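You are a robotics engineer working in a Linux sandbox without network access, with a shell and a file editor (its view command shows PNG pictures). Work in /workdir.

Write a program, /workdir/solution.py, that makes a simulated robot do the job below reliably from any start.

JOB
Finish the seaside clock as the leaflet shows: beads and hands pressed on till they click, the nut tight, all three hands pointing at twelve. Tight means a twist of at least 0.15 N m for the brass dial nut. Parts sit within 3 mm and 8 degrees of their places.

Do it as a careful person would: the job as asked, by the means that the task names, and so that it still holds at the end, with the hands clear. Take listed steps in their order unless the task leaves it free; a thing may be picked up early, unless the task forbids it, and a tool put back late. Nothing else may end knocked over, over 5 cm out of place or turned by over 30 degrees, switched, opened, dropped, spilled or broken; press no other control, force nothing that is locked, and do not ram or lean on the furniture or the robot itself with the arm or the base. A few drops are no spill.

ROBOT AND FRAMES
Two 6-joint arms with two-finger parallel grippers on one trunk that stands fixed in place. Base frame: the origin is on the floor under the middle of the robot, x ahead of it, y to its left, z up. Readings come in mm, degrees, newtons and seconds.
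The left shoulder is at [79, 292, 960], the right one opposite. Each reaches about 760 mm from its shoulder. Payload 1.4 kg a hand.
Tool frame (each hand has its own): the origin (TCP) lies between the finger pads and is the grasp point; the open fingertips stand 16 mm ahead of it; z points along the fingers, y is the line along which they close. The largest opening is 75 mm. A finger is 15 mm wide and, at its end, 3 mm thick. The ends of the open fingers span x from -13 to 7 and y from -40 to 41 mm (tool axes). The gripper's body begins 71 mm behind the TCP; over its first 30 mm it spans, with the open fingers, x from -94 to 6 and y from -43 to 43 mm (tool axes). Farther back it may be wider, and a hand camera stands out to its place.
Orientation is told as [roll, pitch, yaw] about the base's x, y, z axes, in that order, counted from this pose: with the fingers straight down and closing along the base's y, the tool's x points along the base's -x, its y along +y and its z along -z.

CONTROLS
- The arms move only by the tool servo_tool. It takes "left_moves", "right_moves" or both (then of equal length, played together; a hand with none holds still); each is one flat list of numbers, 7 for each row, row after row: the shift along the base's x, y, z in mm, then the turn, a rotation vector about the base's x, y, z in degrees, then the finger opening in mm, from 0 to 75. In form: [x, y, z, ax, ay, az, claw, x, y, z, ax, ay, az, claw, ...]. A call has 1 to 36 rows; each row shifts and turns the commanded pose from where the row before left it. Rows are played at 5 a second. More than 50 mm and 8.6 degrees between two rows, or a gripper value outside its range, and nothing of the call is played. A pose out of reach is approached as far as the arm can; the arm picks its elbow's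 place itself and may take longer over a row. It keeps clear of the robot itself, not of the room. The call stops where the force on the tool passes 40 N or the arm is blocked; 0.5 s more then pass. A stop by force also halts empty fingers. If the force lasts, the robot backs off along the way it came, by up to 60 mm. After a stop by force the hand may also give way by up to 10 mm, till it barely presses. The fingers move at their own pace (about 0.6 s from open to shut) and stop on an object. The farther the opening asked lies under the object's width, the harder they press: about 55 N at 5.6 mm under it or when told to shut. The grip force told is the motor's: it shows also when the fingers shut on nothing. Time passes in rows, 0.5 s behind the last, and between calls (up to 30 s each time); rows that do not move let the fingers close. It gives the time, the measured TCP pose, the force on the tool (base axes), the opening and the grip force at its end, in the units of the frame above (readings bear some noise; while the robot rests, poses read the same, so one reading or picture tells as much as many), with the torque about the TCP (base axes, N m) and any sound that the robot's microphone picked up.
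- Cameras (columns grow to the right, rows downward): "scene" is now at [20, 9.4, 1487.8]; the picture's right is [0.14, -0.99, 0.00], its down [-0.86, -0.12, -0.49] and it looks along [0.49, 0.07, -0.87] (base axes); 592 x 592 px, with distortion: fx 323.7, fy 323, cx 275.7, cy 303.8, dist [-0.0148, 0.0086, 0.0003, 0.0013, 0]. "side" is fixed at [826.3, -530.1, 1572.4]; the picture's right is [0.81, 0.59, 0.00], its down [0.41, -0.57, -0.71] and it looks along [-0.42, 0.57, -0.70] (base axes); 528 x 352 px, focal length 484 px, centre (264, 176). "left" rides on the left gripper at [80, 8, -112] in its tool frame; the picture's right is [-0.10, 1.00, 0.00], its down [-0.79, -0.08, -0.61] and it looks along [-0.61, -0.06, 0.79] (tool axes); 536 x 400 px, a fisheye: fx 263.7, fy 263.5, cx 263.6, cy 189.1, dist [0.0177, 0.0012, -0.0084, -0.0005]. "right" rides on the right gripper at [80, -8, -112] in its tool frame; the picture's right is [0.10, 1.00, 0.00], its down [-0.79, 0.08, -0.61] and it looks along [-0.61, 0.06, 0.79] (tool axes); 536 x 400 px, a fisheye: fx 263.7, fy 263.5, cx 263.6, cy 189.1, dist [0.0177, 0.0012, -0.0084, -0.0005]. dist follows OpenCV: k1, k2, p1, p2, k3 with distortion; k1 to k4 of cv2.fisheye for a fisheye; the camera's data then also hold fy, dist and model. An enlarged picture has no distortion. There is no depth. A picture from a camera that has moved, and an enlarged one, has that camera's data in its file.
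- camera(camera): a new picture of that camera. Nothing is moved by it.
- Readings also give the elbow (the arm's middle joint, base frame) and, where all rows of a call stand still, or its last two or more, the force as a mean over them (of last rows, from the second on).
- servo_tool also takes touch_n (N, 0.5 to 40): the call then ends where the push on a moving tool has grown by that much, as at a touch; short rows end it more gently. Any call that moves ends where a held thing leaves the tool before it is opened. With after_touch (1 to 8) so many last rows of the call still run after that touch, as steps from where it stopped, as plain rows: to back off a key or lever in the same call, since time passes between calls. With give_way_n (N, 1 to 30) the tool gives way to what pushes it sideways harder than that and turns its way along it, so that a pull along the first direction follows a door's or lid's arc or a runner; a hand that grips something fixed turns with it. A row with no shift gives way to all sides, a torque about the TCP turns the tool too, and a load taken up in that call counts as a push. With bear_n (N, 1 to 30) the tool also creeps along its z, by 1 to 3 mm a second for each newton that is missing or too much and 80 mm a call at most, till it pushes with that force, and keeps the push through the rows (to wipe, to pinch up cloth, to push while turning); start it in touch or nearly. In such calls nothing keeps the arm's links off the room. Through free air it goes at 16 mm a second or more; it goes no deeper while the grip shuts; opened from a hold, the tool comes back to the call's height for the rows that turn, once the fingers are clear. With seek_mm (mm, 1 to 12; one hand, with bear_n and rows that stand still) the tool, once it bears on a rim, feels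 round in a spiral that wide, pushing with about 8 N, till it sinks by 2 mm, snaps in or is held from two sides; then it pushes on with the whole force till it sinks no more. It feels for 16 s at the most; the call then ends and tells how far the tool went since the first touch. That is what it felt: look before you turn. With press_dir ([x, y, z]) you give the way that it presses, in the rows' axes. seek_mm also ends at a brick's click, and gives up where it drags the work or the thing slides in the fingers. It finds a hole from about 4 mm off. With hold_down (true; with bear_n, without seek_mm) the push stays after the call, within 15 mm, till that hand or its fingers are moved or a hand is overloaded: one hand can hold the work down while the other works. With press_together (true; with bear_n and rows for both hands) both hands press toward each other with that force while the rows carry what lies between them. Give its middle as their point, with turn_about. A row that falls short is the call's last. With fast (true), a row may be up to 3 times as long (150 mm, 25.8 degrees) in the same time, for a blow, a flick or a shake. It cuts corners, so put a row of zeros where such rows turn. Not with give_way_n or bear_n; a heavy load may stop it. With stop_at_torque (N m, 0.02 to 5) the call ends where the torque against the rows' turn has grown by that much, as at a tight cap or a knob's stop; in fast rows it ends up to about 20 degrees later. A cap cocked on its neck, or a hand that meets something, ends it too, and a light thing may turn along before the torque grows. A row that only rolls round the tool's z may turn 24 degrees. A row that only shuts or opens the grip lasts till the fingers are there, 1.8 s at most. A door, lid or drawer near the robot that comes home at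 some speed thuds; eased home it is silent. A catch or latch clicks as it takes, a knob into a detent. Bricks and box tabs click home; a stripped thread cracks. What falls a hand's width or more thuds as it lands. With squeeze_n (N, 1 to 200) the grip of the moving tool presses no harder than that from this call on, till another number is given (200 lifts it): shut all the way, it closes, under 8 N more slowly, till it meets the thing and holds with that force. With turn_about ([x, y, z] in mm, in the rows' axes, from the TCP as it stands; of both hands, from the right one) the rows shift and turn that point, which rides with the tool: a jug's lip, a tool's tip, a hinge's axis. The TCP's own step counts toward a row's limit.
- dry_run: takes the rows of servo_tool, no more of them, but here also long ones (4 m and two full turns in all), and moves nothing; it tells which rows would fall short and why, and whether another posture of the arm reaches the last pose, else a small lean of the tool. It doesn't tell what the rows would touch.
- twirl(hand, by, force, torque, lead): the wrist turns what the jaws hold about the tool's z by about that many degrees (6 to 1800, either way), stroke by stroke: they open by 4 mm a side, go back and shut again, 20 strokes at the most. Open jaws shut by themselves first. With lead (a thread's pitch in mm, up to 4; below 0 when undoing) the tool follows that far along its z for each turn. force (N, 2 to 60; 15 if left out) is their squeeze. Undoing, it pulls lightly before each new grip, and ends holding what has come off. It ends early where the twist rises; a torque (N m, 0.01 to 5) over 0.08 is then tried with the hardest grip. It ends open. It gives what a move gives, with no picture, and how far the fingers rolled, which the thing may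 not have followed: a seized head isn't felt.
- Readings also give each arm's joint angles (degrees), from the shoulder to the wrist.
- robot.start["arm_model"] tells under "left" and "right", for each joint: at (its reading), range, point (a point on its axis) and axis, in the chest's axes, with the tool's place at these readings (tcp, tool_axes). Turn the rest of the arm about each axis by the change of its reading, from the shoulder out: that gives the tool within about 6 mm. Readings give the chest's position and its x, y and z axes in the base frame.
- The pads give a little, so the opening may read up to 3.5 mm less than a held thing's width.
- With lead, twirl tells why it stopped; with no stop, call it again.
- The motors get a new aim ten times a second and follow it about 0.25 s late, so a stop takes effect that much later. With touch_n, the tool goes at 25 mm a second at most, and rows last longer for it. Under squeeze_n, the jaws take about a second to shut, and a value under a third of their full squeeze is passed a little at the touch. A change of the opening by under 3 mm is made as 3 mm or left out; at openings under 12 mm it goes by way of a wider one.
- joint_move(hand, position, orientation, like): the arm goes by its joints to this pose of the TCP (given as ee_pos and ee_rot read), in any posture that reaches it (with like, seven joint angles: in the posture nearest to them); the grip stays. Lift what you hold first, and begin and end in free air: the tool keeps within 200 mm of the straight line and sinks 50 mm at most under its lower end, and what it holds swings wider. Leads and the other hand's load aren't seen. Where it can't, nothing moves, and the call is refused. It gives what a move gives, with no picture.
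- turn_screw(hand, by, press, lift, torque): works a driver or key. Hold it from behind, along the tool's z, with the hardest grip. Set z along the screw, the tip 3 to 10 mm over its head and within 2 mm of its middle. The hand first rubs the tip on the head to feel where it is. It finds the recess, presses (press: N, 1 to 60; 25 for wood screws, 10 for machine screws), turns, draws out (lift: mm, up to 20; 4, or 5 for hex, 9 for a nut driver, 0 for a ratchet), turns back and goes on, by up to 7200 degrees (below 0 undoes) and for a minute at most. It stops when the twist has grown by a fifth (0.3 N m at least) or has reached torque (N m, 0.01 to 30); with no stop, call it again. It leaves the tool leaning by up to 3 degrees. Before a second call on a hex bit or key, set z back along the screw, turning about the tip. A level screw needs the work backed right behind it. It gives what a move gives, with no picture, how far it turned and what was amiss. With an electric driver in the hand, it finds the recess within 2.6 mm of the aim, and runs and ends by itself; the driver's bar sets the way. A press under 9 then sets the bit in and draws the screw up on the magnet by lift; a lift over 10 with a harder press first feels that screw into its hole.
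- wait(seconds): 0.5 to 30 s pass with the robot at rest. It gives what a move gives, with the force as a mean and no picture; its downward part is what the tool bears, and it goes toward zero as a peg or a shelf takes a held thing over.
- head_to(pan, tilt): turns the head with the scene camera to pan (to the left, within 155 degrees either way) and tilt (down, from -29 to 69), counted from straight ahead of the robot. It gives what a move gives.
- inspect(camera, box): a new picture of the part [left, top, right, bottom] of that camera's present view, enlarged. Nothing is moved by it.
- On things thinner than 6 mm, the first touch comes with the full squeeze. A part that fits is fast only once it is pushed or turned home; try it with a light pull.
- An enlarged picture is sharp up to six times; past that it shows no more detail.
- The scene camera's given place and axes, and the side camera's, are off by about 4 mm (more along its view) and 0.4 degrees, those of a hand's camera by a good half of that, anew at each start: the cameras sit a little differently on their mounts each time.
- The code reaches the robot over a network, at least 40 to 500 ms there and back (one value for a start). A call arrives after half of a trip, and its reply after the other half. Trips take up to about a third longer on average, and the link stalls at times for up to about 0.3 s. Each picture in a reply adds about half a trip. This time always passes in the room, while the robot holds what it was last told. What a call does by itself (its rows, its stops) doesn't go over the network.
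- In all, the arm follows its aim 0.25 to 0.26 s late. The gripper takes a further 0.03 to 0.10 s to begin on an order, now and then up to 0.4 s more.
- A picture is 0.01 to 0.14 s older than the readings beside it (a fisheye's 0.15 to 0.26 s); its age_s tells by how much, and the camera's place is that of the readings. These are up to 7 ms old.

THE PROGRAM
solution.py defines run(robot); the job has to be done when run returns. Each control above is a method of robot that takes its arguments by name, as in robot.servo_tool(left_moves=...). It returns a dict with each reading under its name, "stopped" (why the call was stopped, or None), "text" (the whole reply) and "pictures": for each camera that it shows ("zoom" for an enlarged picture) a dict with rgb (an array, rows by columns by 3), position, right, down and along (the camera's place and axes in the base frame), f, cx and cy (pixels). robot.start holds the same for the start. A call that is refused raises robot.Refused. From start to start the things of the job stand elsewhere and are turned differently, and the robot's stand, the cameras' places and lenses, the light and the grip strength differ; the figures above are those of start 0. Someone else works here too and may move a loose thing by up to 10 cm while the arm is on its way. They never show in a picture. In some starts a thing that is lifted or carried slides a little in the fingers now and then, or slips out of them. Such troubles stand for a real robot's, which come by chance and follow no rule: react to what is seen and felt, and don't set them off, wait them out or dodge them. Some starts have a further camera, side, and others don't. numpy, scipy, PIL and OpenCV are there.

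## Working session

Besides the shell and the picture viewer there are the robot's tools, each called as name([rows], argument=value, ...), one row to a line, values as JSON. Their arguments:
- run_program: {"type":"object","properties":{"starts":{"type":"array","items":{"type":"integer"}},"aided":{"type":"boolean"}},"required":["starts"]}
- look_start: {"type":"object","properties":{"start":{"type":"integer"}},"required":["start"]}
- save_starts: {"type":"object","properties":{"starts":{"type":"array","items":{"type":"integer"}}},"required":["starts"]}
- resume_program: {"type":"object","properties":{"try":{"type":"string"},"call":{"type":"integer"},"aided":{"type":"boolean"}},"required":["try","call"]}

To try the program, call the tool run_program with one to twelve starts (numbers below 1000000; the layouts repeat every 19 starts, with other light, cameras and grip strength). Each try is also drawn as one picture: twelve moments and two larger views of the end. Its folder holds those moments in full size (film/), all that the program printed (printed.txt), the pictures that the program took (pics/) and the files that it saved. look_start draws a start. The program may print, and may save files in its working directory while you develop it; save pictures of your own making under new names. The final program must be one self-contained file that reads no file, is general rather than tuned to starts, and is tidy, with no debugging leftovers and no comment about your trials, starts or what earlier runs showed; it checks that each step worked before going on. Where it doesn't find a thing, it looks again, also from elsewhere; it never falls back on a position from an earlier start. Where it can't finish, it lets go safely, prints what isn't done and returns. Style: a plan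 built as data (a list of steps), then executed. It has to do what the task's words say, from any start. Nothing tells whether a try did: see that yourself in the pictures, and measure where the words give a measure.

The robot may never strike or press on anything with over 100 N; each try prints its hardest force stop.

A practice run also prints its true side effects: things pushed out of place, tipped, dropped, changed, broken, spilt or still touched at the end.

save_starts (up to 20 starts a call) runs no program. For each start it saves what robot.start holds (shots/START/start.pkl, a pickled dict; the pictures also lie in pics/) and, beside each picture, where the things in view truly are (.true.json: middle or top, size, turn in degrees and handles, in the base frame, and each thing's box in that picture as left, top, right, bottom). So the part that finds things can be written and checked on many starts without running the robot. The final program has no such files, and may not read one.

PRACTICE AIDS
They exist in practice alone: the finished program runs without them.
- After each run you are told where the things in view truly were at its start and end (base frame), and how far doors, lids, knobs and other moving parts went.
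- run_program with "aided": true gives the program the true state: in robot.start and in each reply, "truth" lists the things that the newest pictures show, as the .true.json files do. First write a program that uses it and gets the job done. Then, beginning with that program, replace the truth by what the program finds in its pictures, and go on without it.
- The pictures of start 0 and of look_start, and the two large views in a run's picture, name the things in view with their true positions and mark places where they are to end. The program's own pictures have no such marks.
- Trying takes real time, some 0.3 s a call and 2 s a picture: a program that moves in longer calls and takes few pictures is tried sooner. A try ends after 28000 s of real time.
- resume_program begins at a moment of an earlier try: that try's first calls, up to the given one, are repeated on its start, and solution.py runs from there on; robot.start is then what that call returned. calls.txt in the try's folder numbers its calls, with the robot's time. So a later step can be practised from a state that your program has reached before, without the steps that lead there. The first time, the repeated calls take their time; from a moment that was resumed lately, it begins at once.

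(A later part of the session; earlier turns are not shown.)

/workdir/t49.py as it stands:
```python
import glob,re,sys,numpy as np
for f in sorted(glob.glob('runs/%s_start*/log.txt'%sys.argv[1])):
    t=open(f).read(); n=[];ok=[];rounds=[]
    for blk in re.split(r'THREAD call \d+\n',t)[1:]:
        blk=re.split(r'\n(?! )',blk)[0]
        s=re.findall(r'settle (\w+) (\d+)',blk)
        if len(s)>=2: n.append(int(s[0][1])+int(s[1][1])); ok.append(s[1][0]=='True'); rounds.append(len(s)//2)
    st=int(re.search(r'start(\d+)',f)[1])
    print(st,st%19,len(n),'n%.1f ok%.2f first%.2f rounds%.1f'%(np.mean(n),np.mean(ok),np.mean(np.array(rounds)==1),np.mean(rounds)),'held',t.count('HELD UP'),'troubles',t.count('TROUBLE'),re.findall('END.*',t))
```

run_program(starts=[176,174,173,171,158,160,161,162,164,165,169,170])

```text
start 176: the program ran to its end; ended at 1967 s after 1347 calls; force stops 0; side effects: none; picture: runs/038_start176/film.png
truly, at the start (base frame, mm): white dial collar middle [451.0, 222.0, 761.0], turned -90.0 degrees; red flower bead middle [488.0, -369.0, 757.0], turned -2.0 degrees; pink flower bead middle [366.0, -223.0, 746.0], turned 100.0 degrees; white flower bead middle [619.0, -250.0, 757.0], turned -5.0 degrees; yellow flower bead middle [464.0, -436.0, 746.0], turned 108.0 degrees; white flower bead middle [504.0, -247.0, 757.0], turned -90.0 degrees; pink flower bead middle [527.0, -341.0, 757.0], turned 167.0 degrees; yellow flower bead middle [547.0, -180.0, 757.0], turned 35.0 degrees; pink flower bead middle [491.0, -327.0, 757.0], turned 26.0 degrees; white flower bead middle [419.0, -352.0, 757.0], turned -123.0 degrees; yellow flower bead middle [439.0, -247.0, 757.0], turned -90.0 degrees; white flower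 bead middle [598.0, -420.0, 746.0], turned 96.0 degrees; pink flower bead middle [508.0, -211.0, 757.0], turned 11.0 degrees; brass dial nut middle [388.0, 51.0, 755.0], turned 173.0 degrees; hour hand middle [565.0, 246.0, 762.0], turned -90.0 degrees; minute hand middle [575.0, 181.0, 762.0], turned -90.0 degrees
truly, at the end (base frame, mm): white dial collar middle [550.0, -48.0, 776.0], turned -102.0 degrees; red flower bead middle [628.0, -49.0, 779.0], turned 30.0 degrees; pink flower bead middle [484.0, -86.0, 779.0], turned 127.0 degrees; white flower bead middle [589.0, -116.0, 779.0], turned 7.0 degrees; yellow flower bead middle [552.0, 28.0, 779.0], turned 158.0 degrees; white flower bead middle [590.0, 18.0, 779.0], turned -59.0 degrees; pink flower bead middle [618.0, -11.0, 779.0], turned -161.0 degrees; yellow flower bead middle [550.0, -126.0, 779.0], turned 42.0 degrees; pink flower bead middle [484.0, -9.0, 779.0], turned 62.0 degrees; white flower bead middle [512.0, -115.0, 779.0], turned -92.0 degrees; yellow flower bead middle [474.0, -48.0, 779.0], turned -70.0 degrees; white flower bead middle [513.0, 18.0, 779.0], turned 99.0 degrees; pink flower bead middle [617.0, -88.0, 779.0], turned 20.0 degrees; brass dial nut middle [551.0, -49.0, 783.0], turned 149.0 degrees; hour hand middle [570.0, -49.0, 790.0], turned -90.0 degrees; minute hand middle [580.0, -49.0, 797.0], turned -90.0 degrees
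The clock is finished.

start 174: the program ran to its end; ended at 1910 s after 1207 calls; force stops 0; side effects: none; picture: runs/038_start174/film.png
truly, at the start (base frame, mm): white dial collar middle [359.0, 335.0, 761.0], turned -100.0 degrees; red flower bead middle [265.0, -252.0, 757.0], turned 49.0 degrees; pink flower bead middle [203.0, 26.0, 746.0], turned 137.0 degrees; white flower bead middle [370.0, -141.0, 757.0], turned -66.0 degrees; yellow flower bead middle [218.0, -272.0, 749.0], turned -9.0 degrees; white flower bead middle [300.0, -133.0, 757.0], turned 6.0 degrees; pink flower bead middle [421.0, -192.0, 757.0], turned -125.0 degrees; yellow flower bead middle [403.0, -95.0, 757.0], turned -100.0 degrees; pink flower bead middle [290.0, -178.0, 757.0], turned 173.0 degrees; white flower bead middle [241.0, -210.0, 757.0], turned 15.0 degrees; yellow flower bead middle [195.0, -106.0, 746.0], turned -93.0 degrees; white flower bead middle [375.0, -254.0, 757.0], turned -100.0 degrees; pink flower bead middle [357.0, -81.0, 757.0], turned -1.0 degrees; brass dial nut middle [270.0, 265.0, 751.0], turned 25.0 degrees; hour hand middle [475.0, 340.0, 762.0], turned -100.0 degrees; minute hand middle [474.0, 274.0, 762.0], turned -100.0 degrees
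truly, at the end (base frame, mm): white dial collar middle [415.0, 51.0, 776.0], turned -147.0 degrees; red flower bead middle [491.0, 37.0, 779.0], turned 101.0 degrees; pink flower bead middle [488.0, 77.0, 779.0], turned 85.0 degrees; white flower bead middle [442.0, -22.0, 779.0], turned -72.0 degrees; yellow flower bead middle [428.0, 126.0, 779.0], turned -135.0 degrees; white flower bead middle [366.0, -9.0, 779.0], turned 16.0 degrees; pink flower bead middle [356.0, 100.0, 779.0], turned -91.0 degrees; yellow flower bead middle [402.0, -25.0, 779.0], turned -91.0 degrees; pink flower bead middle [343.0, 24.0, 779.0], turned 179.0 degrees; white flower bead middle [389.0, 123.0, 779.0], turned 90.0 degrees; yellow flower bead middle [339.0, 64.0, 779.0], turned -12.0 degrees; white flower bead middle [465.0, 110.0, 779.0], turned -64.0 degrees; pink flower bead middle [474.0, 1.0, 779.0], turned 30.0 degrees; brass dial nut middle [415.0, 50.0, 783.0], turned 33.0 degrees; hour hand middle [434.0, 47.0, 790.0], turned -99.0 degrees; minute hand middle [444.0, 46.0, 797.0], turned -99.0 degrees
The clock is finished.

start 173: the program ran to its end; ended at 1647 s after 1185 calls; force stops 0; side effects: none; picture: runs/038_start173/film.png
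truly, at the start (base frame, mm): white dial collar middle [296.0, 385.0, 761.0], turned -92.0 degrees; red flower bead middle [415.0, -274.0, 746.0], turned 156.0 degrees; pink flower bead middle [185.0, 3.0, 746.0], turned -152.0 degrees; white flower bead middle [412.0, -77.0, 757.0], turned 179.0 degrees; yellow flower bead middle [243.0, -217.0, 757.0], turned 74.0 degrees; white flower bead middle [335.0, -86.0, 757.0], turned -92.0 degrees; pink flower bead middle [405.0, -123.0, 757.0], turned -119.0 degrees; yellow flower bead middle [438.0, -35.0, 757.0], turned 44.0 degrees; pink flower bead middle [353.0, -136.0, 757.0], turned 122.0 degrees; white flower bead middle [277.0, -159.0, 757.0], turned 23.0 degrees; yellow flower bead middle [225.0, -82.0, 757.0], turned 16.0 degrees; white flower bead middle [433.0, -184.0, 757.0], turned -80.0 degrees; pink flower bead middle [322.0, -49.0, 757.0], turned 129.0 degrees; brass dial nut middle [240.0, 249.0, 755.0], turned 110.0 degrees; hour hand middle [411.0, 406.0, 762.0], turned -92.0 degrees; minute hand middle [419.0, 341.0, 762.0], turned -92.0 degrees
truly, at the end (base frame, mm): white dial collar middle [389.0, 113.0, 776.0], turned -155.0 degrees; red flower bead middle [467.0, 109.0, 779.0], turned -179.0 degrees; pink flower bead middle [458.0, 148.0, 779.0], turned -82.0 degrees; white flower bead middle [426.0, 44.0, 779.0], turned -154.0 degrees; yellow flower bead middle [392.0, 189.0, 779.0], turned 121.0 degrees; white flower bead middle [349.0, 47.0, 779.0], turned -79.0 degrees; pink flower bead middle [324.0, 153.0, 779.0], turned -88.0 degrees; yellow flower bead middle [387.0, 35.0, 779.0], turned 71.0 degrees; pink flower bead middle [322.0, 76.0, 779.0], turned 150.0 degrees; white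 flower bead middle [354.0, 180.0, 779.0], turned 79.0 degrees; yellow flower bead middle [313.0, 115.0, 779.0], turned -53.0 degrees; white flower bead middle [431.0, 177.0, 779.0], turned -46.0 degrees; pink flower bead middle [455.0, 71.0, 779.0], turned -178.0 degrees; brass dial nut middle [390.0, 112.0, 783.0], turned 133.0 degrees; hour hand middle [409.0, 111.0, 790.0], turned -92.0 degrees; minute hand middle [419.0, 111.0, 797.0], turned -92.0 degrees
The clock is finished.

start 171: the program ran to its end; ended at 1569 s after 1155 calls; force stops 0; side effects: none; picture: runs/038_start171/film.png
truly, at the start (base frame, mm): white dial collar middle [273.0, 404.0, 761.0], turned -82.0 degrees; red flower bead middle [407.0, -160.0, 757.0], turned -82.0 degrees; pink flower bead middle [355.0, -27.0, 757.0], turned -65.0 degrees; white flower bead middle [456.0, -44.0, 757.0], turned -82.0 degrees; yellow flower bead middle [302.0, -253.0, 746.0], turned 39.0 degrees; white flower bead middle [392.0, -53.0, 757.0], turned -82.0 degrees; pink flower bead middle [505.0, -87.0, 757.0], turned -175.0 degrees; yellow flower bead middle [522.0, -8.0, 757.0], turned 152.0 degrees; pink flower bead middle [385.0, -119.0, 757.0], turned 171.0 degrees; white flower bead middle [319.0, -129.0, 757.0], turned -80.0 degrees; yellow flower bead middle [286.0, -76.0, 757.0], turned 147.0 degrees; white flower bead middle [451.0, -212.0, 746.0], turned 70.0 degrees; pink flower bead middle [385.0, 0.0, 757.0], turned -82.0 degrees; brass dial nut middle [257.0, 253.0, 755.0], turned 163.0 degrees; hour hand middle [382.0, 444.0, 762.0], turned -82.0 degrees; minute hand middle [402.0, 381.0, 762.0], turned -82.0 degrees
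truly, at the end (base frame, mm): white dial collar middle [414.0, 152.0, 776.0], turned -161.0 degrees; red flower bead middle [490.0, 162.0, 779.0], turned -31.0 degrees; pink flower bead middle [353.0, 105.0, 779.0], turned -52.0 degrees; white flower bead middle [461.0, 91.0, 779.0], turned -54.0 degrees; yellow flower bead middle [404.0, 228.0, 779.0], turned 92.0 degrees; white flower bead middle [385.0, 81.0, 779.0], turned -70.0 degrees; pink flower bead middle [475.0, 199.0, 779.0], turned -135.0 degrees; yellow flower bead middle [424.0, 76.0, 779.0], turned 180.0 degrees; pink flower bead middle [343.0, 181.0, 779.0], turned -161.0 degrees; white flower bead middle [367.0, 213.0, 779.0], turned -39.0 degrees; yellow flower bead middle [338.0, 142.0, 779.0], turned 175.0 degrees; white flower bead middle [443.0, 223.0, 779.0], turned 103.0 degrees; pink flower bead middle [485.0, 123.0, 779.0], turned -31.0 degrees; brass dial nut middle [414.0, 152.0, 783.0], turned -163.0 degrees; hour hand middle [433.0, 155.0, 790.0], turned -82.0 degrees; minute hand middle [443.0, 156.0, 797.0], turned -82.0 degrees
The clock is finished.

start 158: the program ran to its end; ended at 1596 s after 1179 calls; force stops 0; side effects: none; picture: runs/038_start158/film.png
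truly, at the start (base frame, mm): white dial collar middle [416.0, 283.0, 761.0], turned -91.0 degrees; red flower bead middle [445.0, -340.0, 746.0], turned -54.0 degrees; pink flower bead middle [341.0, -143.0, 757.0], turned 122.0 degrees; white flower bead middle [583.0, -168.0, 757.0], turned 175.0 degrees; yellow flower bead middle [359.0, -325.0, 757.0], turned 26.0 degrees; white flower bead middle [435.0, -177.0, 757.0], turned -83.0 degrees; pink flower bead middle [570.0, -269.0, 757.0], turned 13.0 degrees; yellow flower bead middle [578.0, -114.0, 757.0], turned 89.0 degrees; pink flower bead middle [484.0, -255.0, 757.0], turned -158.0 degrees; white flower bead middle [377.0, -248.0, 757.0], turned -171.0 degrees; yellow flower bead middle [394.0, -186.0, 757.0], turned -91.0 degrees; white flower bead middle [550.0, -310.0, 757.0], turned -178.0 degrees; pink flower bead middle [461.0, -133.0, 757.0], turned -91.0 degrees; brass dial nut middle [345.0, 76.0, 755.0], turned -176.0 degrees; hour hand middle [530.0, 305.0, 762.0], turned -91.0 degrees; minute hand middle [539.0, 240.0, 762.0], turned -91.0 degrees
truly, at the end (base frame, mm): white dial collar middle [513.0, 12.0, 776.0], turned -130.0 degrees; red flower bead middle [590.0, 10.0, 779.0], turned 85.0 degrees; pink flower bead middle [446.0, -26.0, 779.0], turned 129.0 degrees; white flower bead middle [551.0, -56.0, 779.0], turned -174.0 degrees; yellow flower bead middle [514.0, 88.0, 779.0], turned 72.0 degrees; white flower bead middle [474.0, -55.0, 779.0], turned -72.0 degrees; pink flower bead middle [580.0, 49.0, 779.0], turned 46.0 degrees; yellow flower bead middle [512.0, -66.0, 779.0], turned 109.0 degrees; pink flower bead middle [447.0, 51.0, 779.0], turned -123.0 degrees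; white flower bead middle [476.0, 78.0, 779.0], turned -138.0 degrees; yellow flower bead middle [436.0, 12.0, 779.0], turned -69.0 degrees; white flower bead middle [553.0, 77.0, 779.0], turned -139.0 degrees; pink flower bead middle [579.0, -28.0, 779.0], turned -86.0 degrees; brass dial nut middle [513.0, 11.0, 783.0], turned -169.0 degrees; hour hand middle [532.0, 11.0, 790.0], turned -91.0 degrees; minute hand middle [543.0, 11.0, 797.0], turned -91.0 degrees
The clock is finished.

start 160: the program ran to its end; ended at 1430 s after 1109 calls; force stops 0; side effects: none; picture: runs/038_start160/film.png
truly, at the start (base frame, mm): white dial collar middle [291.0, 349.0, 761.0], turned -80.0 degrees; red flower bead middle [420.0, -243.0, 757.0], turned -51.0 degrees; pink flower bead middle [304.0, -103.0, 757.0], turned 110.0 degrees; white flower bead middle [536.0, -111.0, 757.0], turned 98.0 degrees; yellow flower bead middle [474.0, -274.0, 746.0], turned -42.0 degrees; white flower bead middle [459.0, -104.0, 757.0], turned -28.0 degrees; pink flower bead middle [556.0, -166.0, 757.0], turned 70.0 degrees; yellow flower bead middle [502.0, -20.0, 757.0], turned 15.0 degrees; pink flower bead middle [471.0, -155.0, 757.0], turned -143.0 degrees; white flower bead middle [360.0, -195.0, 757.0], turned -80.0 degrees; yellow flower bead middle [292.0, -184.0, 746.0], turned 176.0 degrees; white flower bead middle [577.0, -234.0, 746.0], turned 151.0 degrees; pink flower bead middle [430.0, -28.0, 757.0], turned -26.0 degrees; brass dial nut middle [235.0, 298.0, 755.0], turned -56.0 degrees; hour hand middle [398.0, 395.0, 762.0], turned -80.0 degrees; minute hand middle [420.0, 333.0, 762.0], turned -80.0 degrees
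truly, at the end (base frame, mm): white dial collar middle [443.0, 104.0, 776.0], turned -143.0 degrees; red flower bead middle [519.0, 118.0, 779.0], turned -23.0 degrees; pink flower bead middle [384.0, 54.0, 779.0], turned 108.0 degrees; white flower bead middle [417.0, 32.0, 779.0], turned 118.0 degrees; yellow flower bead middle [429.0, 180.0, 779.0], turned 6.0 degrees; white flower bead middle [493.0, 45.0, 779.0], turned -16.0 degrees; pink flower bead middle [502.0, 154.0, 779.0], turned 101.0 degrees; yellow flower bead middle [456.0, 28.0, 779.0], turned 21.0 degrees; pink flower bead middle [370.0, 130.0, 779.0], turned -111.0 degrees; white flower bead middle [393.0, 163.0, 779.0], turned -47.0 degrees; yellow flower bead middle [367.0, 90.0, 779.0], turned -157.0 degrees; white flower bead middle [469.0, 176.0, 779.0], turned -45.0 degrees; pink flower bead middle [515.0, 78.0, 779.0], turned 20.0 degrees; brass dial nut middle [443.0, 104.0, 783.0], turned -144.0 degrees; hour hand middle [462.0, 107.0, 790.0], turned -80.0 degrees; minute hand middle [472.0, 109.0, 797.0], turned -80.0 degrees
The clock is finished.

start 161: the program ran to its end; ended at 1840 s after 1382 calls; force stops 0; side effects: none; picture: runs/038_start161/film.png
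truly, at the start (base frame, mm): white dial collar middle [311.0, 289.0, 761.0], turned -78.0 degrees; red flower bead middle [529.0, -338.0, 746.0], turned 176.0 degrees; pink flower bead middle [359.0, -146.0, 757.0], turned -55.0 degrees; white flower bead middle [569.0, -137.0, 757.0], turned 96.0 degrees; yellow flower bead middle [380.0, -309.0, 757.0], turned 116.0 degrees; white flower bead middle [463.0, -158.0, 757.0], turned -78.0 degrees; pink flower bead middle [538.0, -211.0, 757.0], turned 139.0 degrees; yellow flower bead middle [530.0, -62.0, 757.0], turned 87.0 degrees; pink flower bead middle [474.0, -210.0, 757.0], turned -78.0 degrees; white flower bead middle [398.0, -239.0, 757.0], turned 69.0 degrees; yellow flower bead middle [332.0, -201.0, 746.0], turned 131.0 degrees; white flower bead middle [568.0, -311.0, 746.0], turned -159.0 degrees; pink flower bead middle [471.0, -110.0, 757.0], turned 58.0 degrees; brass dial nut middle [367.0, 163.0, 755.0], turned 133.0 degrees; hour hand middle [417.0, 338.0, 762.0], turned -78.0 degrees; minute hand middle [441.0, 276.0, 762.0], turned -78.0 degrees
truly, at the end (base frame, mm): white dial collar middle [471.0, 50.0, 776.0], turned -95.0 degrees; red flower bead middle [546.0, 66.0, 779.0], turned -145.0 degrees; pink flower bead middle [413.0, -1.0, 779.0], turned -40.0 degrees; white flower bead middle [522.0, -7.0, 779.0], turned 109.0 degrees; yellow flower bead middle [455.0, 126.0, 779.0], turned 151.0 degrees; white flower bead middle [447.0, -23.0, 779.0], turned -63.0 degrees; pink flower bead middle [528.0, 101.0, 779.0], turned 166.0 degrees; yellow flower bead middle [486.0, -25.0, 779.0], turned 95.0 degrees; pink flower bead middle [398.0, 74.0, 779.0], turned -43.0 degrees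; white flower bead middle [420.0, 108.0, 779.0], turned 110.0 degrees; yellow flower bead middle [395.0, 35.0, 779.0], turned 167.0 degrees; white flower bead middle [495.0, 123.0, 779.0], turned -48.0 degrees; pink flower bead middle [544.0, 26.0, 779.0], turned 61.0 degrees; brass dial nut middle [471.0, 50.0, 783.0], turned 123.0 degrees; hour hand middle [490.0, 54.0, 790.0], turned -78.0 degrees; minute hand middle [500.0, 56.0, 797.0], turned -78.0 degrees
The clock is finished.

start 162: the program ran to its end; ended at 1337 s after 1074 calls; force stops 0; side effects: none; picture: runs/038_start162/film.png
truly, at the start (base frame, mm): white dial collar middle [319.0, 275.0, 761.0], turned -91.0 degrees; red flower bead middle [346.0, -353.0, 746.0], turned 82.0 degrees; pink flower bead middle [321.0, -137.0, 757.0], turned 27.0 degrees; white flower bead middle [462.0, -193.0, 757.0], turned -70.0 degrees; yellow flower bead middle [297.0, -318.0, 757.0], turned -53.0 degrees; white flower bead middle [365.0, -195.0, 757.0], turned -91.0 degrees; pink flower bead middle [472.0, -275.0, 757.0], turned -7.0 degrees; yellow flower bead middle [431.0, -142.0, 757.0], turned -91.0 degrees; pink flower bead middle [364.0, -249.0, 757.0], turned -91.0 degrees; white flower bead middle [329.0, -253.0, 757.0], turned -12.0 degrees; yellow flower bead middle [232.0, -179.0, 751.0], turned -123.0 degrees; white flower bead middle [404.0, -362.0, 746.0], turned 81.0 degrees; pink flower bead middle [379.0, -145.0, 757.0], turned -75.0 degrees; brass dial nut middle [339.0, 212.0, 755.0], turned 7.0 degrees; hour hand middle [434.0, 298.0, 762.0], turned -91.0 degrees; minute hand middle [443.0, 232.0, 762.0], turned -91.0 degrees
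truly, at the end (base frame, mm): white dial collar middle [418.0, 4.0, 776.0], turned -126.0 degrees; red flower bead middle [495.0, 2.0, 779.0], turned 81.0 degrees; pink flower bead middle [351.0, -34.0, 779.0], turned 36.0 degrees; white flower bead middle [455.0, -64.0, 779.0], turned -68.0 degrees; yellow flower bead middle [341.0, 5.0, 779.0], turned -29.0 degrees; white flower bead middle [378.0, -63.0, 779.0], turned -75.0 degrees; pink flower bead middle [486.0, 40.0, 779.0], turned 13.0 degrees; yellow flower bead middle [417.0, -74.0, 779.0], turned -82.0 degrees; pink flower bead middle [352.0, 43.0, 779.0], turned -53.0 degrees; white flower bead middle [381.0, 71.0, 779.0], turned 27.0 degrees; yellow flower bead middle [420.0, 80.0, 779.0], turned -150.0 degrees; white flower bead middle [458.0, 69.0, 779.0], turned 134.0 degrees; pink flower bead middle [484.0, -37.0, 779.0], turned -102.0 degrees; brass dial nut middle [418.0, 3.0, 783.0], turned -19.0 degrees; hour hand middle [437.0, 3.0, 790.0], turned -91.0 degrees; minute hand middle [448.0, 3.0, 797.0], turned -91.0 degrees
The clock is finished.

start 164: the program ran to its end; ended at 1498 s after 964 calls; force stops 0; side effects: none; picture: runs/038_start164/film.png
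truly, at the start (base frame, mm): white dial collar middle [270.0, 432.0, 761.0], turned -81.0 degrees; red flower bead middle [453.0, -185.0, 746.0], turned 78.0 degrees; pink flower bead middle [355.0, 30.0, 757.0], turned -19.0 degrees; white flower bead middle [488.0, -25.0, 757.0], turned 167.0 degrees; yellow flower bead middle [341.0, -207.0, 746.0], turned -24.0 degrees; white flower bead middle [403.0, -2.0, 757.0], turned 165.0 degrees; pink flower bead middle [460.0, -102.0, 757.0], turned 7.0 degrees; yellow flower bead middle [519.0, 42.0, 757.0], turned 69.0 degrees; pink flower bead middle [407.0, -75.0, 757.0], turned -81.0 degrees; white flower bead middle [293.0, -106.0, 757.0], turned -25.0 degrees; yellow flower bead middle [371.0, -32.0, 757.0], turned -143.0 degrees; white flower bead middle [394.0, -193.0, 746.0], turned 8.0 degrees; pink flower bead middle [390.0, 31.0, 757.0], turned -81.0 degrees; brass dial nut middle [332.0, 292.0, 755.0], turned -83.0 degrees; hour hand middle [378.0, 475.0, 762.0], turned -81.0 degrees; minute hand middle [399.0, 413.0, 762.0], turned -81.0 degrees
truly, at the end (base frame, mm): white dial collar middle [416.0, 183.0, 776.0], turned -162.0 degrees; red flower bead middle [491.0, 195.0, 779.0], turned 61.0 degrees; pink flower bead middle [355.0, 135.0, 779.0], turned -7.0 degrees; white flower bead middle [464.0, 123.0, 779.0], turned -180.0 degrees; yellow flower bead middle [403.0, 259.0, 779.0], turned 27.0 degrees; white flower bead middle [387.0, 111.0, 779.0], turned 175.0 degrees; pink flower bead middle [475.0, 232.0, 779.0], turned 59.0 degrees; yellow flower bead middle [427.0, 107.0, 779.0], turned 40.0 degrees; pink flower bead middle [343.0, 211.0, 779.0], turned -48.0 degrees; white flower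 bead middle [367.0, 243.0, 779.0], turned 19.0 degrees; yellow flower bead middle [339.0, 171.0, 779.0], turned -122.0 degrees; white flower bead middle [443.0, 255.0, 779.0], turned 58.0 degrees; pink flower bead middle [487.0, 155.0, 779.0], turned -32.0 degrees; brass dial nut middle [415.0, 183.0, 783.0], turned -104.0 degrees; hour hand middle [434.0, 186.0, 790.0], turned -81.0 degrees; minute hand middle [444.0, 188.0, 797.0], turned -81.0 degrees
The clock is finished.

start 165: the program ran to its end; ended at 1579 s after 1087 calls; force stops 0; side effects: none; picture: runs/038_start165/film.png
truly, at the start (base frame, mm): white dial collar middle [370.0, 373.0, 761.0], turned -85.0 degrees; red flower bead middle [444.0, -247.0, 746.0], turned 173.0 degrees; pink flower bead middle [380.0, -65.0, 757.0], turned 67.0 degrees; white flower bead middle [534.0, -99.0, 757.0], turned -110.0 degrees; yellow flower bead middle [376.0, -233.0, 757.0], turned 65.0 degrees; white flower bead middle [468.0, -89.0, 757.0], turned -85.0 degrees; pink flower bead middle [533.0, -202.0, 757.0], turned -102.0 degrees; yellow flower bead middle [617.0, -21.0, 757.0], turned -29.0 degrees; pink flower bead middle [473.0, -142.0, 757.0], turned -85.0 degrees; white flower bead middle [371.0, -154.0, 757.0], turned 104.0 degrees; yellow flower bead middle [396.0, -105.0, 757.0], turned 123.0 degrees; white flower bead middle [594.0, -256.0, 746.0], turned 43.0 degrees; pink flower bead middle [455.0, -52.0, 757.0], turned 167.0 degrees; brass dial nut middle [338.0, 215.0, 755.0], turned -121.0 degrees; hour hand middle [482.0, 409.0, 762.0], turned -85.0 degrees; minute hand middle [498.0, 345.0, 762.0], turned -85.0 degrees
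truly, at the end (base frame, mm): white dial collar middle [499.0, 117.0, 776.0], turned -121.0 degrees; red flower bead middle [576.0, 123.0, 779.0], turned -35.0 degrees; pink flower bead middle [436.0, 72.0, 779.0], turned 82.0 degrees; white flower bead middle [543.0, 53.0, 779.0], turned -99.0 degrees; yellow flower bead middle [492.0, 193.0, 779.0], turned 106.0 degrees; white flower bead middle [466.0, 46.0, 779.0], turned -73.0 degrees; pink flower bead middle [562.0, 160.0, 779.0], turned -27.0 degrees; yellow flower bead middle [506.0, 39.0, 779.0], turned -5.0 degrees; pink flower bead middle [429.0, 148.0, 779.0], turned -56.0 degrees; white flower bead middle [455.0, 179.0, 779.0], turned 140.0 degrees; yellow flower bead middle [422.0, 109.0, 779.0], turned 143.0 degrees; white flower bead middle [531.0, 186.0, 779.0], turned 107.0 degrees; pink flower bead middle [569.0, 83.0, 779.0], turned -159.0 degrees; brass dial nut middle [499.0, 116.0, 783.0], turned -145.0 degrees; hour hand middle [518.0, 118.0, 790.0], turned -84.0 degrees; minute hand middle [528.0, 119.0, 797.0], turned -84.0 degrees
The clock is finished.

start 169: the program ran to its end; ended at 1572 s after 1203 calls; force stops 0; side effects: none; picture: runs/038_start169/film.png
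truly, at the start (base frame, mm): white dial collar middle [378.0, 342.0, 761.0], turned -85.0 degrees; red flower bead middle [463.0, -210.0, 757.0], turned -64.0 degrees; pink flower bead middle [334.0, -74.0, 746.0], turned 103.0 degrees; white flower bead middle [601.0, -113.0, 757.0], turned 0.0 degrees; yellow flower bead middle [476.0, -302.0, 746.0], turned -152.0 degrees; white flower bead middle [477.0, -119.0, 757.0], turned -85.0 degrees; pink flower bead middle [614.0, -174.0, 757.0], turned -6.0 degrees; yellow flower bead middle [537.0, -60.0, 757.0], turned -85.0 degrees; pink flower bead middle [499.0, -151.0, 757.0], turned -61.0 degrees; white flower bead middle [387.0, -196.0, 757.0], turned -58.0 degrees; yellow flower bead middle [363.0, -134.0, 757.0], turned -99.0 degrees; white flower bead middle [578.0, -277.0, 746.0], turned 87.0 degrees; pink flower bead middle [428.0, -90.0, 757.0], turned 16.0 degrees; brass dial nut middle [368.0, 237.0, 755.0], turned -2.0 degrees; hour hand middle [490.0, 378.0, 762.0], turned -85.0 degrees; minute hand middle [506.0, 314.0, 762.0], turned -85.0 degrees
truly, at the end (base frame, mm): white dial collar middle [508.0, 85.0, 776.0], turned -114.0 degrees; red flower bead middle [586.0, 91.0, 779.0], turned 5.0 degrees; pink flower bead middle [446.0, 40.0, 779.0], turned 62.0 degrees; white flower bead middle [477.0, 14.0, 779.0], turned 17.0 degrees; yellow flower bead middle [502.0, 161.0, 779.0], turned -83.0 degrees; white flower bead middle [554.0, 21.0, 779.0], turned -62.0 degrees; pink flower bead middle [439.0, 117.0, 779.0], turned 26.0 degrees; yellow flower bead middle [516.0, 7.0, 779.0], turned -78.0 degrees; pink flower bead middle [572.0, 128.0, 779.0], turned -20.0 degrees; white flower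 bead middle [465.0, 147.0, 779.0], turned -21.0 degrees; yellow flower bead middle [433.0, 77.0, 779.0], turned -75.0 degrees; white flower bead middle [542.0, 154.0, 779.0], turned 167.0 degrees; pink flower bead middle [579.0, 52.0, 779.0], turned 37.0 degrees; brass dial nut middle [509.0, 84.0, 783.0], turned -29.0 degrees; hour hand middle [528.0, 86.0, 790.0], turned -85.0 degrees; minute hand middle [539.0, 87.0, 797.0], turned -84.0 degrees
The clock is finished.

start 170: the program ran to its end; ended at 1583 s after 1153 calls; force stops 0; side effects: none; picture: runs/038_start170/film.png
truly, at the start (base frame, mm): white dial collar middle [421.0, 348.0, 761.0], turned -87.0 degrees; red flower bead middle [538.0, -215.0, 757.0], turned 27.0 degrees; pink flower bead middle [462.0, -42.0, 757.0], turned 102.0 degrees; white flower bead middle [608.0, -131.0, 757.0], turned 109.0 degrees; yellow flower bead middle [423.0, -293.0, 746.0], turned -106.0 degrees; white flower bead middle [504.0, -117.0, 757.0], turned -87.0 degrees; pink flower bead middle [587.0, -169.0, 757.0], turned -85.0 degrees; yellow flower bead middle [600.0, -46.0, 757.0], turned 29.0 degrees; pink flower bead middle [495.0, -168.0, 757.0], turned 118.0 degrees; white flower bead middle [441.0, -194.0, 757.0], turned -99.0 degrees; yellow flower bead middle [439.0, -121.0, 757.0], turned -87.0 degrees; white flower bead middle [618.0, -292.0, 746.0], turned 60.0 degrees; pink flower bead middle [501.0, -63.0, 757.0], turned -87.0 degrees; brass dial nut middle [451.0, 293.0, 755.0], turned -26.0 degrees; hour hand middle [533.0, 380.0, 762.0], turned -87.0 degrees; minute hand middle [548.0, 315.0, 762.0], turned -87.0 degrees
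truly, at the end (base frame, mm): white dial collar middle [540.0, 86.0, 776.0], turned -130.0 degrees; red flower bead middle [617.0, 89.0, 779.0], turned 78.0 degrees; pink flower bead middle [475.0, 44.0, 779.0], turned 109.0 degrees; white flower bead middle [505.0, 17.0, 779.0], turned 124.0 degrees; yellow flower bead middle [537.0, 162.0, 779.0], turned -44.0 degrees; white flower bead middle [582.0, 20.0, 779.0], turned -79.0 degrees; pink flower bead middle [605.0, 127.0, 779.0], turned -39.0 degrees; yellow flower bead middle [544.0, 8.0, 779.0], turned 34.0 degrees; pink flower bead middle [472.0, 121.0, 779.0], turned 146.0 degrees; white flower bead middle [499.0, 150.0, 779.0], turned -72.0 degrees; yellow flower bead middle [463.0, 82.0, 779.0], turned -69.0 degrees; white flower bead middle [576.0, 154.0, 779.0], turned 124.0 degrees; pink flower bead middle [609.0, 50.0, 779.0], turned -74.0 degrees; brass dial nut middle [540.0, 85.0, 783.0], turned -49.0 degrees; hour hand middle [559.0, 86.0, 790.0], turned -87.0 degrees; minute hand middle [570.0, 87.0, 797.0], turned -87.0 degrees
The clock is finished.
```

```bash
cd /workdir && python3 t49.py 038; for d in runs/038_*; do echo "$d snaps $(grep -c 'HEARD.*snap' $d/log.txt) other: $(grep HEARD $d/log.txt | grep -v snap | sed 's/^ *//' | sort | uniq -c | tr '\n' ';' | cut -c1-150) $(grep -h 'twist' $d/log.txt | tr -s ' \n' ' ' | cut -c1-100) $(grep FINAL $d/log.txt | grep -o 'off12 [-0-9.]*' | tr '\n' ' ')"; grep TROUBLE $d/log.txt | cut -c1-170; done
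```

```text
158 6 17 n8.6 ok0.76 first0.76 rounds1.4 held 0 troubles 0 ['END call 1179 cpu 73']
160 8 17 n8.4 ok0.71 first0.76 rounds1.2 held 1 troubles 0 ['END call 1109 cpu 87']
161 9 17 n6.8 ok0.88 first0.88 rounds1.2 held 0 troubles 1 ['END call 1382 cpu 106']
162 10 17 n7.2 ok0.88 first0.76 rounds1.2 held 0 troubles 0 ['END call 1074 cpu 85']
164 12 17 n4.8 ok0.94 first0.94 rounds1.1 held 0 troubles 0 ['END call 964 cpu 81']
165 13 17 n8.3 ok0.82 first0.76 rounds1.2 held 0 troubles 0 ['END call 1087 cpu 73']
169 17 17 n7.8 ok0.94 first0.65 rounds1.4 held 0 troubles 0 ['END call 1203 cpu 78']
170 18 17 n6.1 ok0.94 first0.82 rounds1.2 held 0 troubles 0 ['END call 1153 cpu 74']
171 0 17 n6.0 ok1.00 first0.71 rounds1.4 held 0 troubles 0 ['END call 1155 cpu 87']
173 2 17 n6.9 ok1.00 first0.82 rounds1.2 held 0 troubles 0 ['END call 1185 cpu 109']
174 3 17 n5.7 ok1.00 first0.94 rounds1.1 held 0 troubles 0 ['END call 1207 cpu 140']
176 5 17 n8.2 ok0.76 first0.65 rounds1.5 held 0 troubles 1 ['END call 1347 cpu 87']
runs/038_start158 snaps 15 other:   twist 0.38  off12 -0.1 off12 -0.8 off12 0.2 off12 -0.3 off12 -0.7 off12 -0.2 
runs/038_start160 snaps 15 other:   twist 0.36  off12 0.7 off12 -0.0 off12 0.1 off12 0.2 off12 -0.1 off12 0.2 
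runs/038_start161 snaps 15 other:   twist 0.37  off12 0.2 off12 0.2 off12 0.3 off12 0.2 off12 0.1 off12 -1.0 
TROUBLE carry_out the white bead cannot be got into a grip that fits | call 879 pic 315 | carry_out fetch
runs/038_start162 snaps 15 other:   twist 0.37  off12 0.1 off12 0.2 off12 0.2 off12 0.2 off12 -0.1 off12 0.2 
runs/038_start164 snaps 15 other:   twist 0.45  off12 -0.2 off12 -0.0 off12 0.1 off12 0.5 off12 -0.0 off12 -0.5 
runs/038_start165 snaps 15 other:   twist 0.51  off12 -0.1 off12 0.7 off12 -0.1 off12 0.7 off12 -0.3 off12 -0.0 
runs/038_start169 snaps 15 other:   twist 0.39  off12 0.1 off12 0.5 off12 0.0 off12 0.5 off12 -0.2 off12 0.2 
runs/038_start170 snaps 15 other:   twist 0.38  off12 0.1 off12 0.5 off12 0.2 off12 0.2 off12 0.1 off12 0.3 
runs/038_start171 snaps 15 other:   twist 0.39  off12 0.4 off12 0.2 off12 0.2 off12 0.2 off12 0.1 off12 -0.0 
runs/038_start173 snaps 16 other:       1 HEARD pop;  twist 0.5  off12 0.6 off12 0.5 off12 -0.2 off12 0.2 off12 -0.2 off12 0.5 
runs/038_start174 snaps 15 other:   twist 0.35  off12 0.3 off12 0.5 off12 0.1 off12 0.7 off12 -0.3 off12 1.7 
runs/038_start176 snaps 15 other:   twist 0.4  off12 0.7 off12 -0.0 off12 0.7 off12 0.0 off12 0.7 off12 -2.0 
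TROUBLE carry_out the fingers do not get round the nut | call 827 pic 271 | carry_out screw take_again
```

View /workdir/runs/038_start176/film.png

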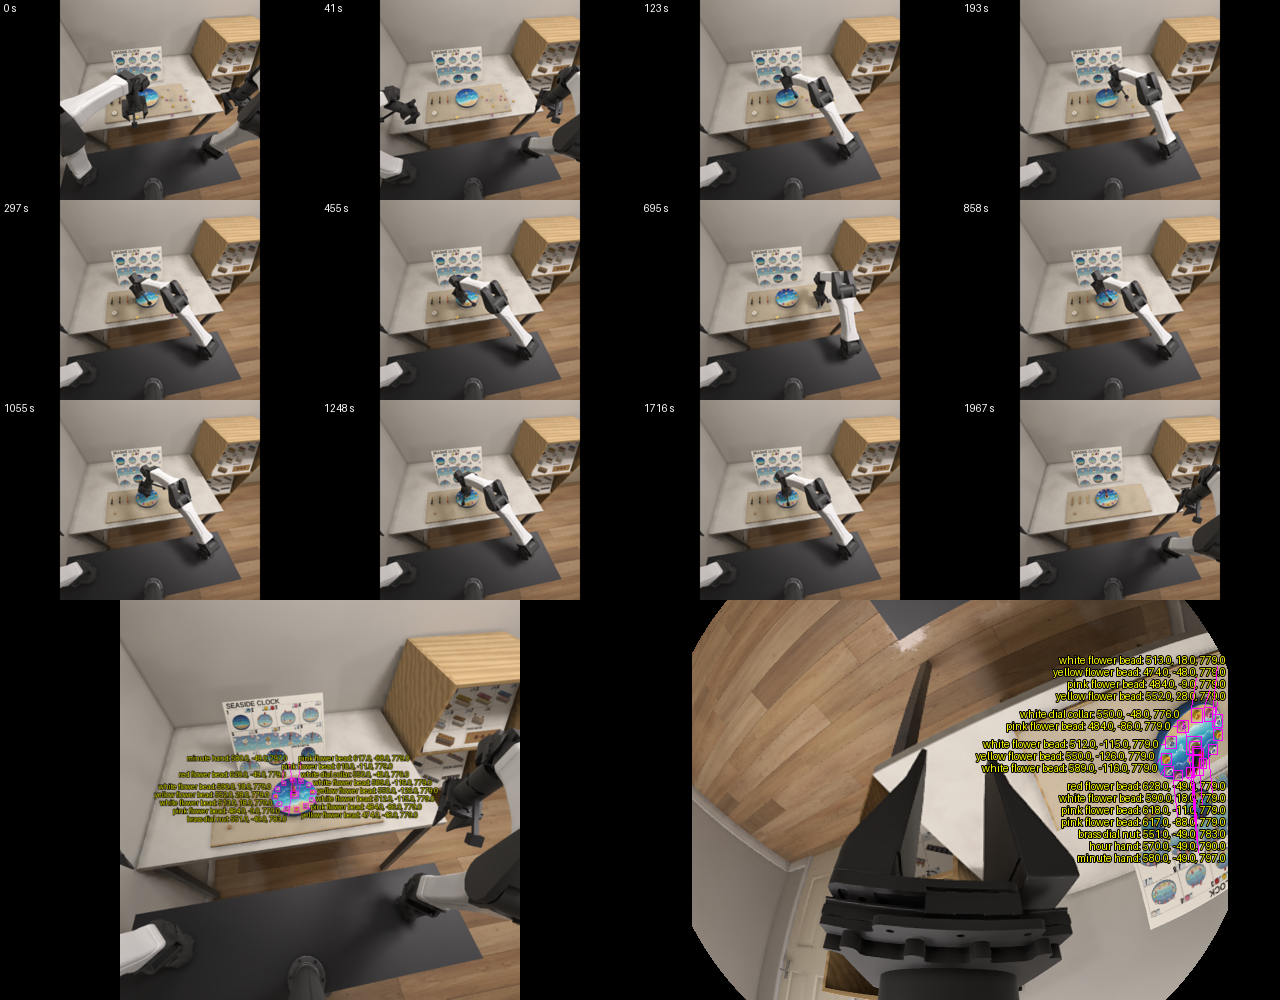

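```bash
cd /workdir && n=$(grep -n 'HEARD pop' runs/038_start173/log.txt | cut -d: -f1); head -$n runs/038_start173/log.txt | grep ===== | tail -1; sed -n "$((n-22)),$((n+16))p" runs/038_start173/log.txt | cut -c1-140; echo; grep -B22 -A3 TROUBLE runs/038_start176/log.txt | cut -c1-140
```

```text
===== the white bead on the pin at 10  call 732 t 886.1
THREAD call 748
 sight 271 True [ 3.1 -0.5 -0.6  0.   0.1 -0.3] 
  refit 272 0.56 [ 0.  -0.   0.1 -0.4 -0.7 -0. ] tool [ 4.8 -0.3 18.6] w 16.6
 load True [-0.8  1.2 15.4] 
 settle True 1 [-0.7  0.6 -0.3] sag 0.1
 sight 273 True [-0.3  0.1 -0.4  0.   0.2  0. ] 
 settle True 7 [0.2 0.1 0.3] sag 0.0
 press 3.0 [-0.8  0.4  2.5] [-1.13, 0.65, 5.05]
 sight 274 True [ 0.8 -0.3  0.7  0.  -0.3 -0.1] 
  refit 275 0.43 [ 0.  0.  0. -0.  0. -0.] tool [ 4.8 -0.2 18.6] w 16.6
 load True [0.2 0.2 3.3] 
 press 0 [ 1.2 -0.2  3.9] [-0.97, 0.73, -0.35]
 settle True 2 [-0.1 -0.2  0. ] sag 0.0
 sight 276 True [-1.2 -0.4 -1.3 -0.   0.2 -0. ] 
 settle True 4 [-0.1  0.2 -0. ] sag -0.1
 press 3.0 [-1.9  0.3  0.1] [0.44, -0.52, 4.3]
 sight 277 True [ 1.  -0.1  0.9 -0.  -0.2  0. ] 
  refit 278 0.35 [-0.  -0.   0.2 -0.4 -0.3  0. ] tool [ 6.6 -0.  15.2] w 16.6
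 load True [-0.8  0.2  1.2] 
 press 6 [-1.4 -0.  -0.1] [-0.75, 0.14, 7.19]
  HEARD snap
 press 9 [-2.2 -0.3 -1.7] [0.02, -0.19, 9.37]
  HEARD pop
 press 0 [-0.3 -0.5  0.2] [-1.32, 0.81, 0.63]
 HEARD snap
 sight 279 True [-0.7  0.4 -0.8  0.   0.1  0.1] 
 refit 281 0.72 [-0.  -0.1  0.3  0.1 -0.3  0. ] tool [19.4  0.1 34.1] w 28.9
on_post [-0.  -0.1 -0.3  0.1 -0.3  0. ]
===== the collar on the arbor  call 786 t 947.8
find collar s0.76 lean0 hd-33 [298.6 381.2 758. ]
way left cost 0.4 hd 34 tilt 8 pinch None direct 1.3s
 refit 283 0.95 [-0.   0.   0.1 -0.   0.   0.1] tool [ 6.7  2.3 45.6] w 64.0
examine 282 collar s0.76 lean0 hd-33 [298.6 381.2 758. ] -> collar s0.95 lean0 hd-141 [295.3 382.  758. ]
refit 284 0.95 [ 0.7  0.4 -1.3  0.   0.1 -0. ] tool [ 6.6  2.3 45.7] w 64.0
correct 1.2
settle True 1 [ 0.3  0.5 -0.2] sag -0.0
refit 285 0.88 [-0.  -0.   0.3  0.1 -0.  -0. ] tool [ 2.9 -0.3 17.5] w 45.9
correct -0.2
refit 286 0.82 [ 0.9  0.2  0.   0.  -0.1 -0.1] tool [ 3.8 -0.  17.5] w 32.9

SCREW call 778
  sight 260 True [-0.3 -0.1 -1.4 -0.1  0.2  0. ] 
  refit 262 0.48 [-0.   0.1  0.7 -0.4  0.6  0. ] tool [ 7.  -0.  17.2] w 34.4
 on_post [-0.   0.1 -0.1 -0.4  0.6  0. ]
  sight 263 True [ 0.6  0.5  0.1 -0.4 -0.1 -0. ] 
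  refit 265 0.51 [ 0.  -0.  -0.4 -0.8  0.1  0. ] tool [ 8.   1.1 20.5] w 34.4
 on_post [ 0.  -0.  -0.  -0.8  0.1  0. ]
 settle True 1 [-0.4 -0.  -0.8] sag -0.1
  press 10.0 [-1.  -1.1  8.1] [-4.31, -1.34, 9.52]
  press 0 [ 0.6 -0.5 11.1] [-9.11, -6.12, -1.61]
  sight 266 True [ 0.3  0.5  0.3 -0.  -0.1  0.2] 
  refit 268 0.50 [-0.   0.  -0.2 -0.8  0.2  0. ] tool [ 8.2  1.3 22.2] w 33.2
 on_post [-0.   0.  -0.2 -0.8  0.2  0. ]
 settle True 4 [-1.  -0.1 -0.5] sag 0.9
  press 10.0 [-0.8 -1.3  7.2] [-1.26, -0.35, 10.55]
  press 0 [-0.4 -0.   9.3] [-7.74, -5.14, 0.11]
  sight 269 True [ 0.5 -0.4  0.3  0.   0.1 -0.1] 
  refit 271 0.50 [-0.   0.   0.  -0.8  0.1  0. ] tool [ 7.4  1.5 19.8] w 33.2
 on_post [-0.   0.  -0.4 -0.8  0.1  0. ]
 settle False 6 [5.6 2.7 8.9] sag 0.9
 settle False 6 [ 0.4  0.4 -3.1] sag 0.1
 settle False 6 [-2.9 -1.7 -3.1] sag 1.1
TROUBLE carry_out the fingers do not get round the nut | call 827 pic 271 | carry_out screw take_again
RECOVER call 827
 note h0.66 m0.64 s0.60 y0.40
===== the nut on the arbor AGAIN call 843 t 1060.9
```

```bash
cd /workdir && n=$(grep -n 'TROUBLE' runs/038_start161/log.txt | cut -d: -f1); m=$(head -$n runs/038_start161/log.txt | grep -n ===== | tail -1 | cut -d: -f1); sed -n "$m,$((n+25))p" runs/038_start161/log.txt | grep -v -e refit -e settle -e correct | cut -c1-170 | head -90
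```

```text
===== the white bead on the pin at 10  call 575 t 657.3
find white bead s0.62 lean180 hd42 [ 574.  -305.6  751.1]
way right cost 40.1 hd 14 tilt 44 pinch None RELAY to right 0.8s
examine 202 white bead s0.62 lean180 hd42 [ 574.  -305.6  751.1] -> white bead s0.62 lean180 hd162 [ 572.5 -305.   751.1]
PUT_DOWN call 594
 rest 44.0 hd 68 tilt -36 lean 98 [ 401.7 -270.1  751. ]
 load True [-176. -362.   -0.] 
 examine 209 white bead s0.41 lean98 hd-111 [ 401.5 -266.3  760.6] -> white bead s0.65 lean93 hd68 [ 401.8 -273.9  760.2]
find white bead s0.65 lean93 hd68 [ 401.8 -273.9  760.2]
way right cost 10.0 hd 68 tilt -36 pinch None RELAY to right 1.1s
examine 211 white bead s0.65 lean93 hd68 [ 401.8 -273.9  760.2] -> white bead s0.63 lean91 hd68 [ 401.6 -272.8  760. ]
PUT_DOWN call 619
 rest 5.4 hd 5 tilt 44 lean 12 [ 401.7 -270.1  751. ]
 load True [-183.  -366.9  -10.3] 
 examine 218 white bead s0.45 lean12 hd12 [ 400.5 -270.4  756.9] -> white bead s0.36 lean180 hd66 [ 401.3 -271.4  762.1]
find white bead s0.36 lean180 hd66 [ 401.3 -271.4  762.1]
way right cost 39.7 hd 5 tilt 44 pinch None RELAY to right 1.0s
examine 220 white bead s0.36 lean180 hd66 [ 401.3 -271.4  762.1] -> white bead s0.42 lean180 hd88 [ 399.9 -271.6  762.1]
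PUT_DOWN call 640
 rest 44.5 hd 68 tilt -36 lean 100 [ 401.7 -270.1  751. ]
 load True [-175.5 -363.8   -0.6] 
 examine 226 white bead s0.33 lean100 hd-110 [ 401.6 -266.3  760.6] -> white bead s0.96 lean180 hd125 [ 395.8 -282.3  762.1]
find white bead s0.96 lean180 hd125 [ 395.8 -282.3  762.1]
way right cost 39.8 hd 3 tilt 44 pinch None RELAY to right 1.0s
examine 228 white bead s0.96 lean180 hd125 [ 395.8 -282.3  762.1] -> white bead s0.41 lean180 hd96 [ 400.  -279.4  762.1]
PUT_DOWN call 661
 rest 44.7 hd 68 tilt -36 lean 100 [ 401.7 -270.1  751. ]
 load True [-177.1 -361.8    0.6] 
 examine 234 white bead s0.35 lean100 hd-112 [ 403.6 -266.7  760.9] -> white bead s0.96 lean180 hd125 [ 397.1 -283.2  762.1]
find white bead s0.96 lean180 hd125 [ 397.1 -283.2  762.1]
way right cost 39.8 hd 3 tilt 44 pinch None RELAY to right 0.8s
examine 236 white bead s0.96 lean180 hd125 [ 397.1 -283.2  762.1] -> white bead s0.40 lean180 hd78 [ 400.6 -279.8  762.1]
PUT_DOWN call 682
 rest 44.4 hd 68 tilt -36 lean 100 [ 401.7 -270.1  751. ]
 load False [-175.5 -362.4    0.4] 
 examine 246 white bead s0.26 lean100 hd-112 [ 403.  -265.4  760.2] -> white bead s0.65 lean92 hd68 [ 399.5 -271.1  760.1]
find white bead s0.65 lean92 hd68 [ 399.5 -271.1  760.1]
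way right cost 9.6 hd 68 tilt -36 pinch None RELAY to right 0.9s
examine 248 white bead s0.65 lean92 hd68 [ 399.5 -271.1  760.1] -> white bead s0.66 lean91 hd68 [ 399.3 -271.4  760. ]
PUT_DOWN call 710
 rest 4.9 hd 5 tilt 44 lean 11 [ 401.7 -270.1  751. ]
 load True [-180.4 -364.1   -7.2] 
 examine 255 white bead s0.46 lean11 hd0 [ 398.9 -270.1  755.5] -> white bead s0.49 lean180 hd96 [ 399.6 -270.3  762.1]
find white bead s0.49 lean180 hd96 [ 399.6 -270.3  762.1]
way right cost 39.7 hd 5 tilt 44 pinch None RELAY to right 0.8s
examine 257 white bead s0.49 lean180 hd96 [ 399.6 -270.3  762.1] -> white bead s0.45 lean180 hd51 [ 398.5 -270.9  762.1]
PUT_DOWN call 731
 rest 44.5 hd 68 tilt -36 lean 100 [ 401.7 -270.1  751. ]
 load True [-176.3 -362.8   -0.4] 
 examine 263 white bead s0.43 lean100 hd-111 [ 402.3 -266.3  761.9] -> white bead s0.54 lean92 hd67 [ 400.6 -273.   760.2]
find white bead s0.54 lean92 hd67 [ 400.6 -273.   760.2]
way right cost 9.9 hd 67 tilt -36 pinch None RELAY to right 0.9s
examine 265 white bead s0.54 lean92 hd67 [ 400.6 -273.   760.2] -> white bead s0.67 lean92 hd67 [ 400.3 -272.1  760.1]
PUT_DOWN call 752
 rest 5.3 hd 5 tilt 44 lean 12 [ 401.7 -270.1  751. ]
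 load True [-180.3 -364.5   -7.8] 
 examine 271 white bead s0.55 lean12 hd5 [ 400.6 -270.2  755.9] -> white bead s0.43 lean180 hd91 [ 401.2 -271.4  762.1]
find white bead s0.43 lean180 hd91 [ 401.2 -271.4  762.1]
way right cost 39.7 hd 5 tilt 44 pinch None RELAY to right 0.8s
examine 273 white bead s0.43 lean180 hd91 [ 401.2 -271.4  762.1] -> white bead s0.40 lean180 hd147 [ 400.9 -272.4  762.1]
PUT_DOWN call 773
 rest 44.6 hd 68 tilt -36 lean 100 [ 401.7 -270.1  751. ]
 load True [-173.7 -363.3    0.9] 
 examine 279 white bead s0.42 lean101 hd-112 [ 402.8 -266.5  760.3] -> white bead s0.61 lean92 hd69 [ 400.6 -272.6  760.1]
find white bead s0.61 lean92 hd69 [ 400.6 -272.6  760.1]
way right cost 9.6 hd 69 tilt -36 pinch None RELAY to right 1.1s
examine 281 white bead s0.61 lean92 hd69 [ 400.6 -272.6  760.1] -> white bead s0.64 lean91 hd69 [ 400.6 -272.3  760. ]
PUT_DOWN call 799
 rest 5.4 hd 5 tilt 44 lean 12 [ 401.7 -270.1  751. ]
 load True [-179.2 -363.4   -8.2] 
 examine 288 white bead s0.49 lean13 hd6 [ 400.1 -269.7  755.8] -> white bead s0.45 lean180 hd93 [ 400.8 -270.8  762.1]
find white bead s0.45 lean180 hd93 [ 400.8 -270.8  762.1]
way right cost 39.7 hd 5 tilt 44 pinch None RELAY to right 0.9s
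examine 290 white bead s0.45 lean180 hd93 [ 400.8 -270.8  762.1] -> white bead s0.45 lean180 hd72 [ 400.  -271.5  762.1]
PUT_DOWN call 821
 rest 43.9 hd 68 tilt -36 lean 99 [ 401.7 -270.1  751. ]
 load True [-175.5 -361.8    0.4] 
 examine 296 white bead s0.41 lean100 hd-111 [ 401.6 -266.6  760.4] -> white bead s0.62 lean92 hd70 [ 399.6 -273.   760.1]
find white bead s0.62 lean92 hd70 [ 399.6 -273.   760.1]
way right cost 9.7 hd 70 tilt -36 pinch None RELAY to right 1.1s
examine 298 white bead s0.62 lean92 hd70 [ 399.6 -273.   760.1] -> white bead s0.69 lean92 hd69 [ 399.3 -273.3  760.1]
PUT_DOWN call 844
 rest 5.3 hd 5 tilt 44 lean 12 [ 401.7 -270.1  751. ]
 load True [-181.  -366.4   -6.2] 
 examine 304 white bead s0.46 lean12 hd8 [ 401.6 -270.2  756.6] -> white bead s0.46 lean180 hd90 [ 401.4 -271.7  762.1]
find white bead s0.46 lean180 hd90 [ 401.4 -271.7  762.1]
way right cost 39.7 hd 5 tilt 44 pinch None RELAY to right 0.9s
examine 306 white bead s0.46 lean180 hd90 [ 401.4 -271.7  762.1] -> white bead s0.38 lean180 hd120 [ 401.2 -271.8  762.1]
PUT_DOWN call 866
 rest 43.9 hd 68 tilt -36 lean 99 [ 401.7 -270.1  751. ]
```

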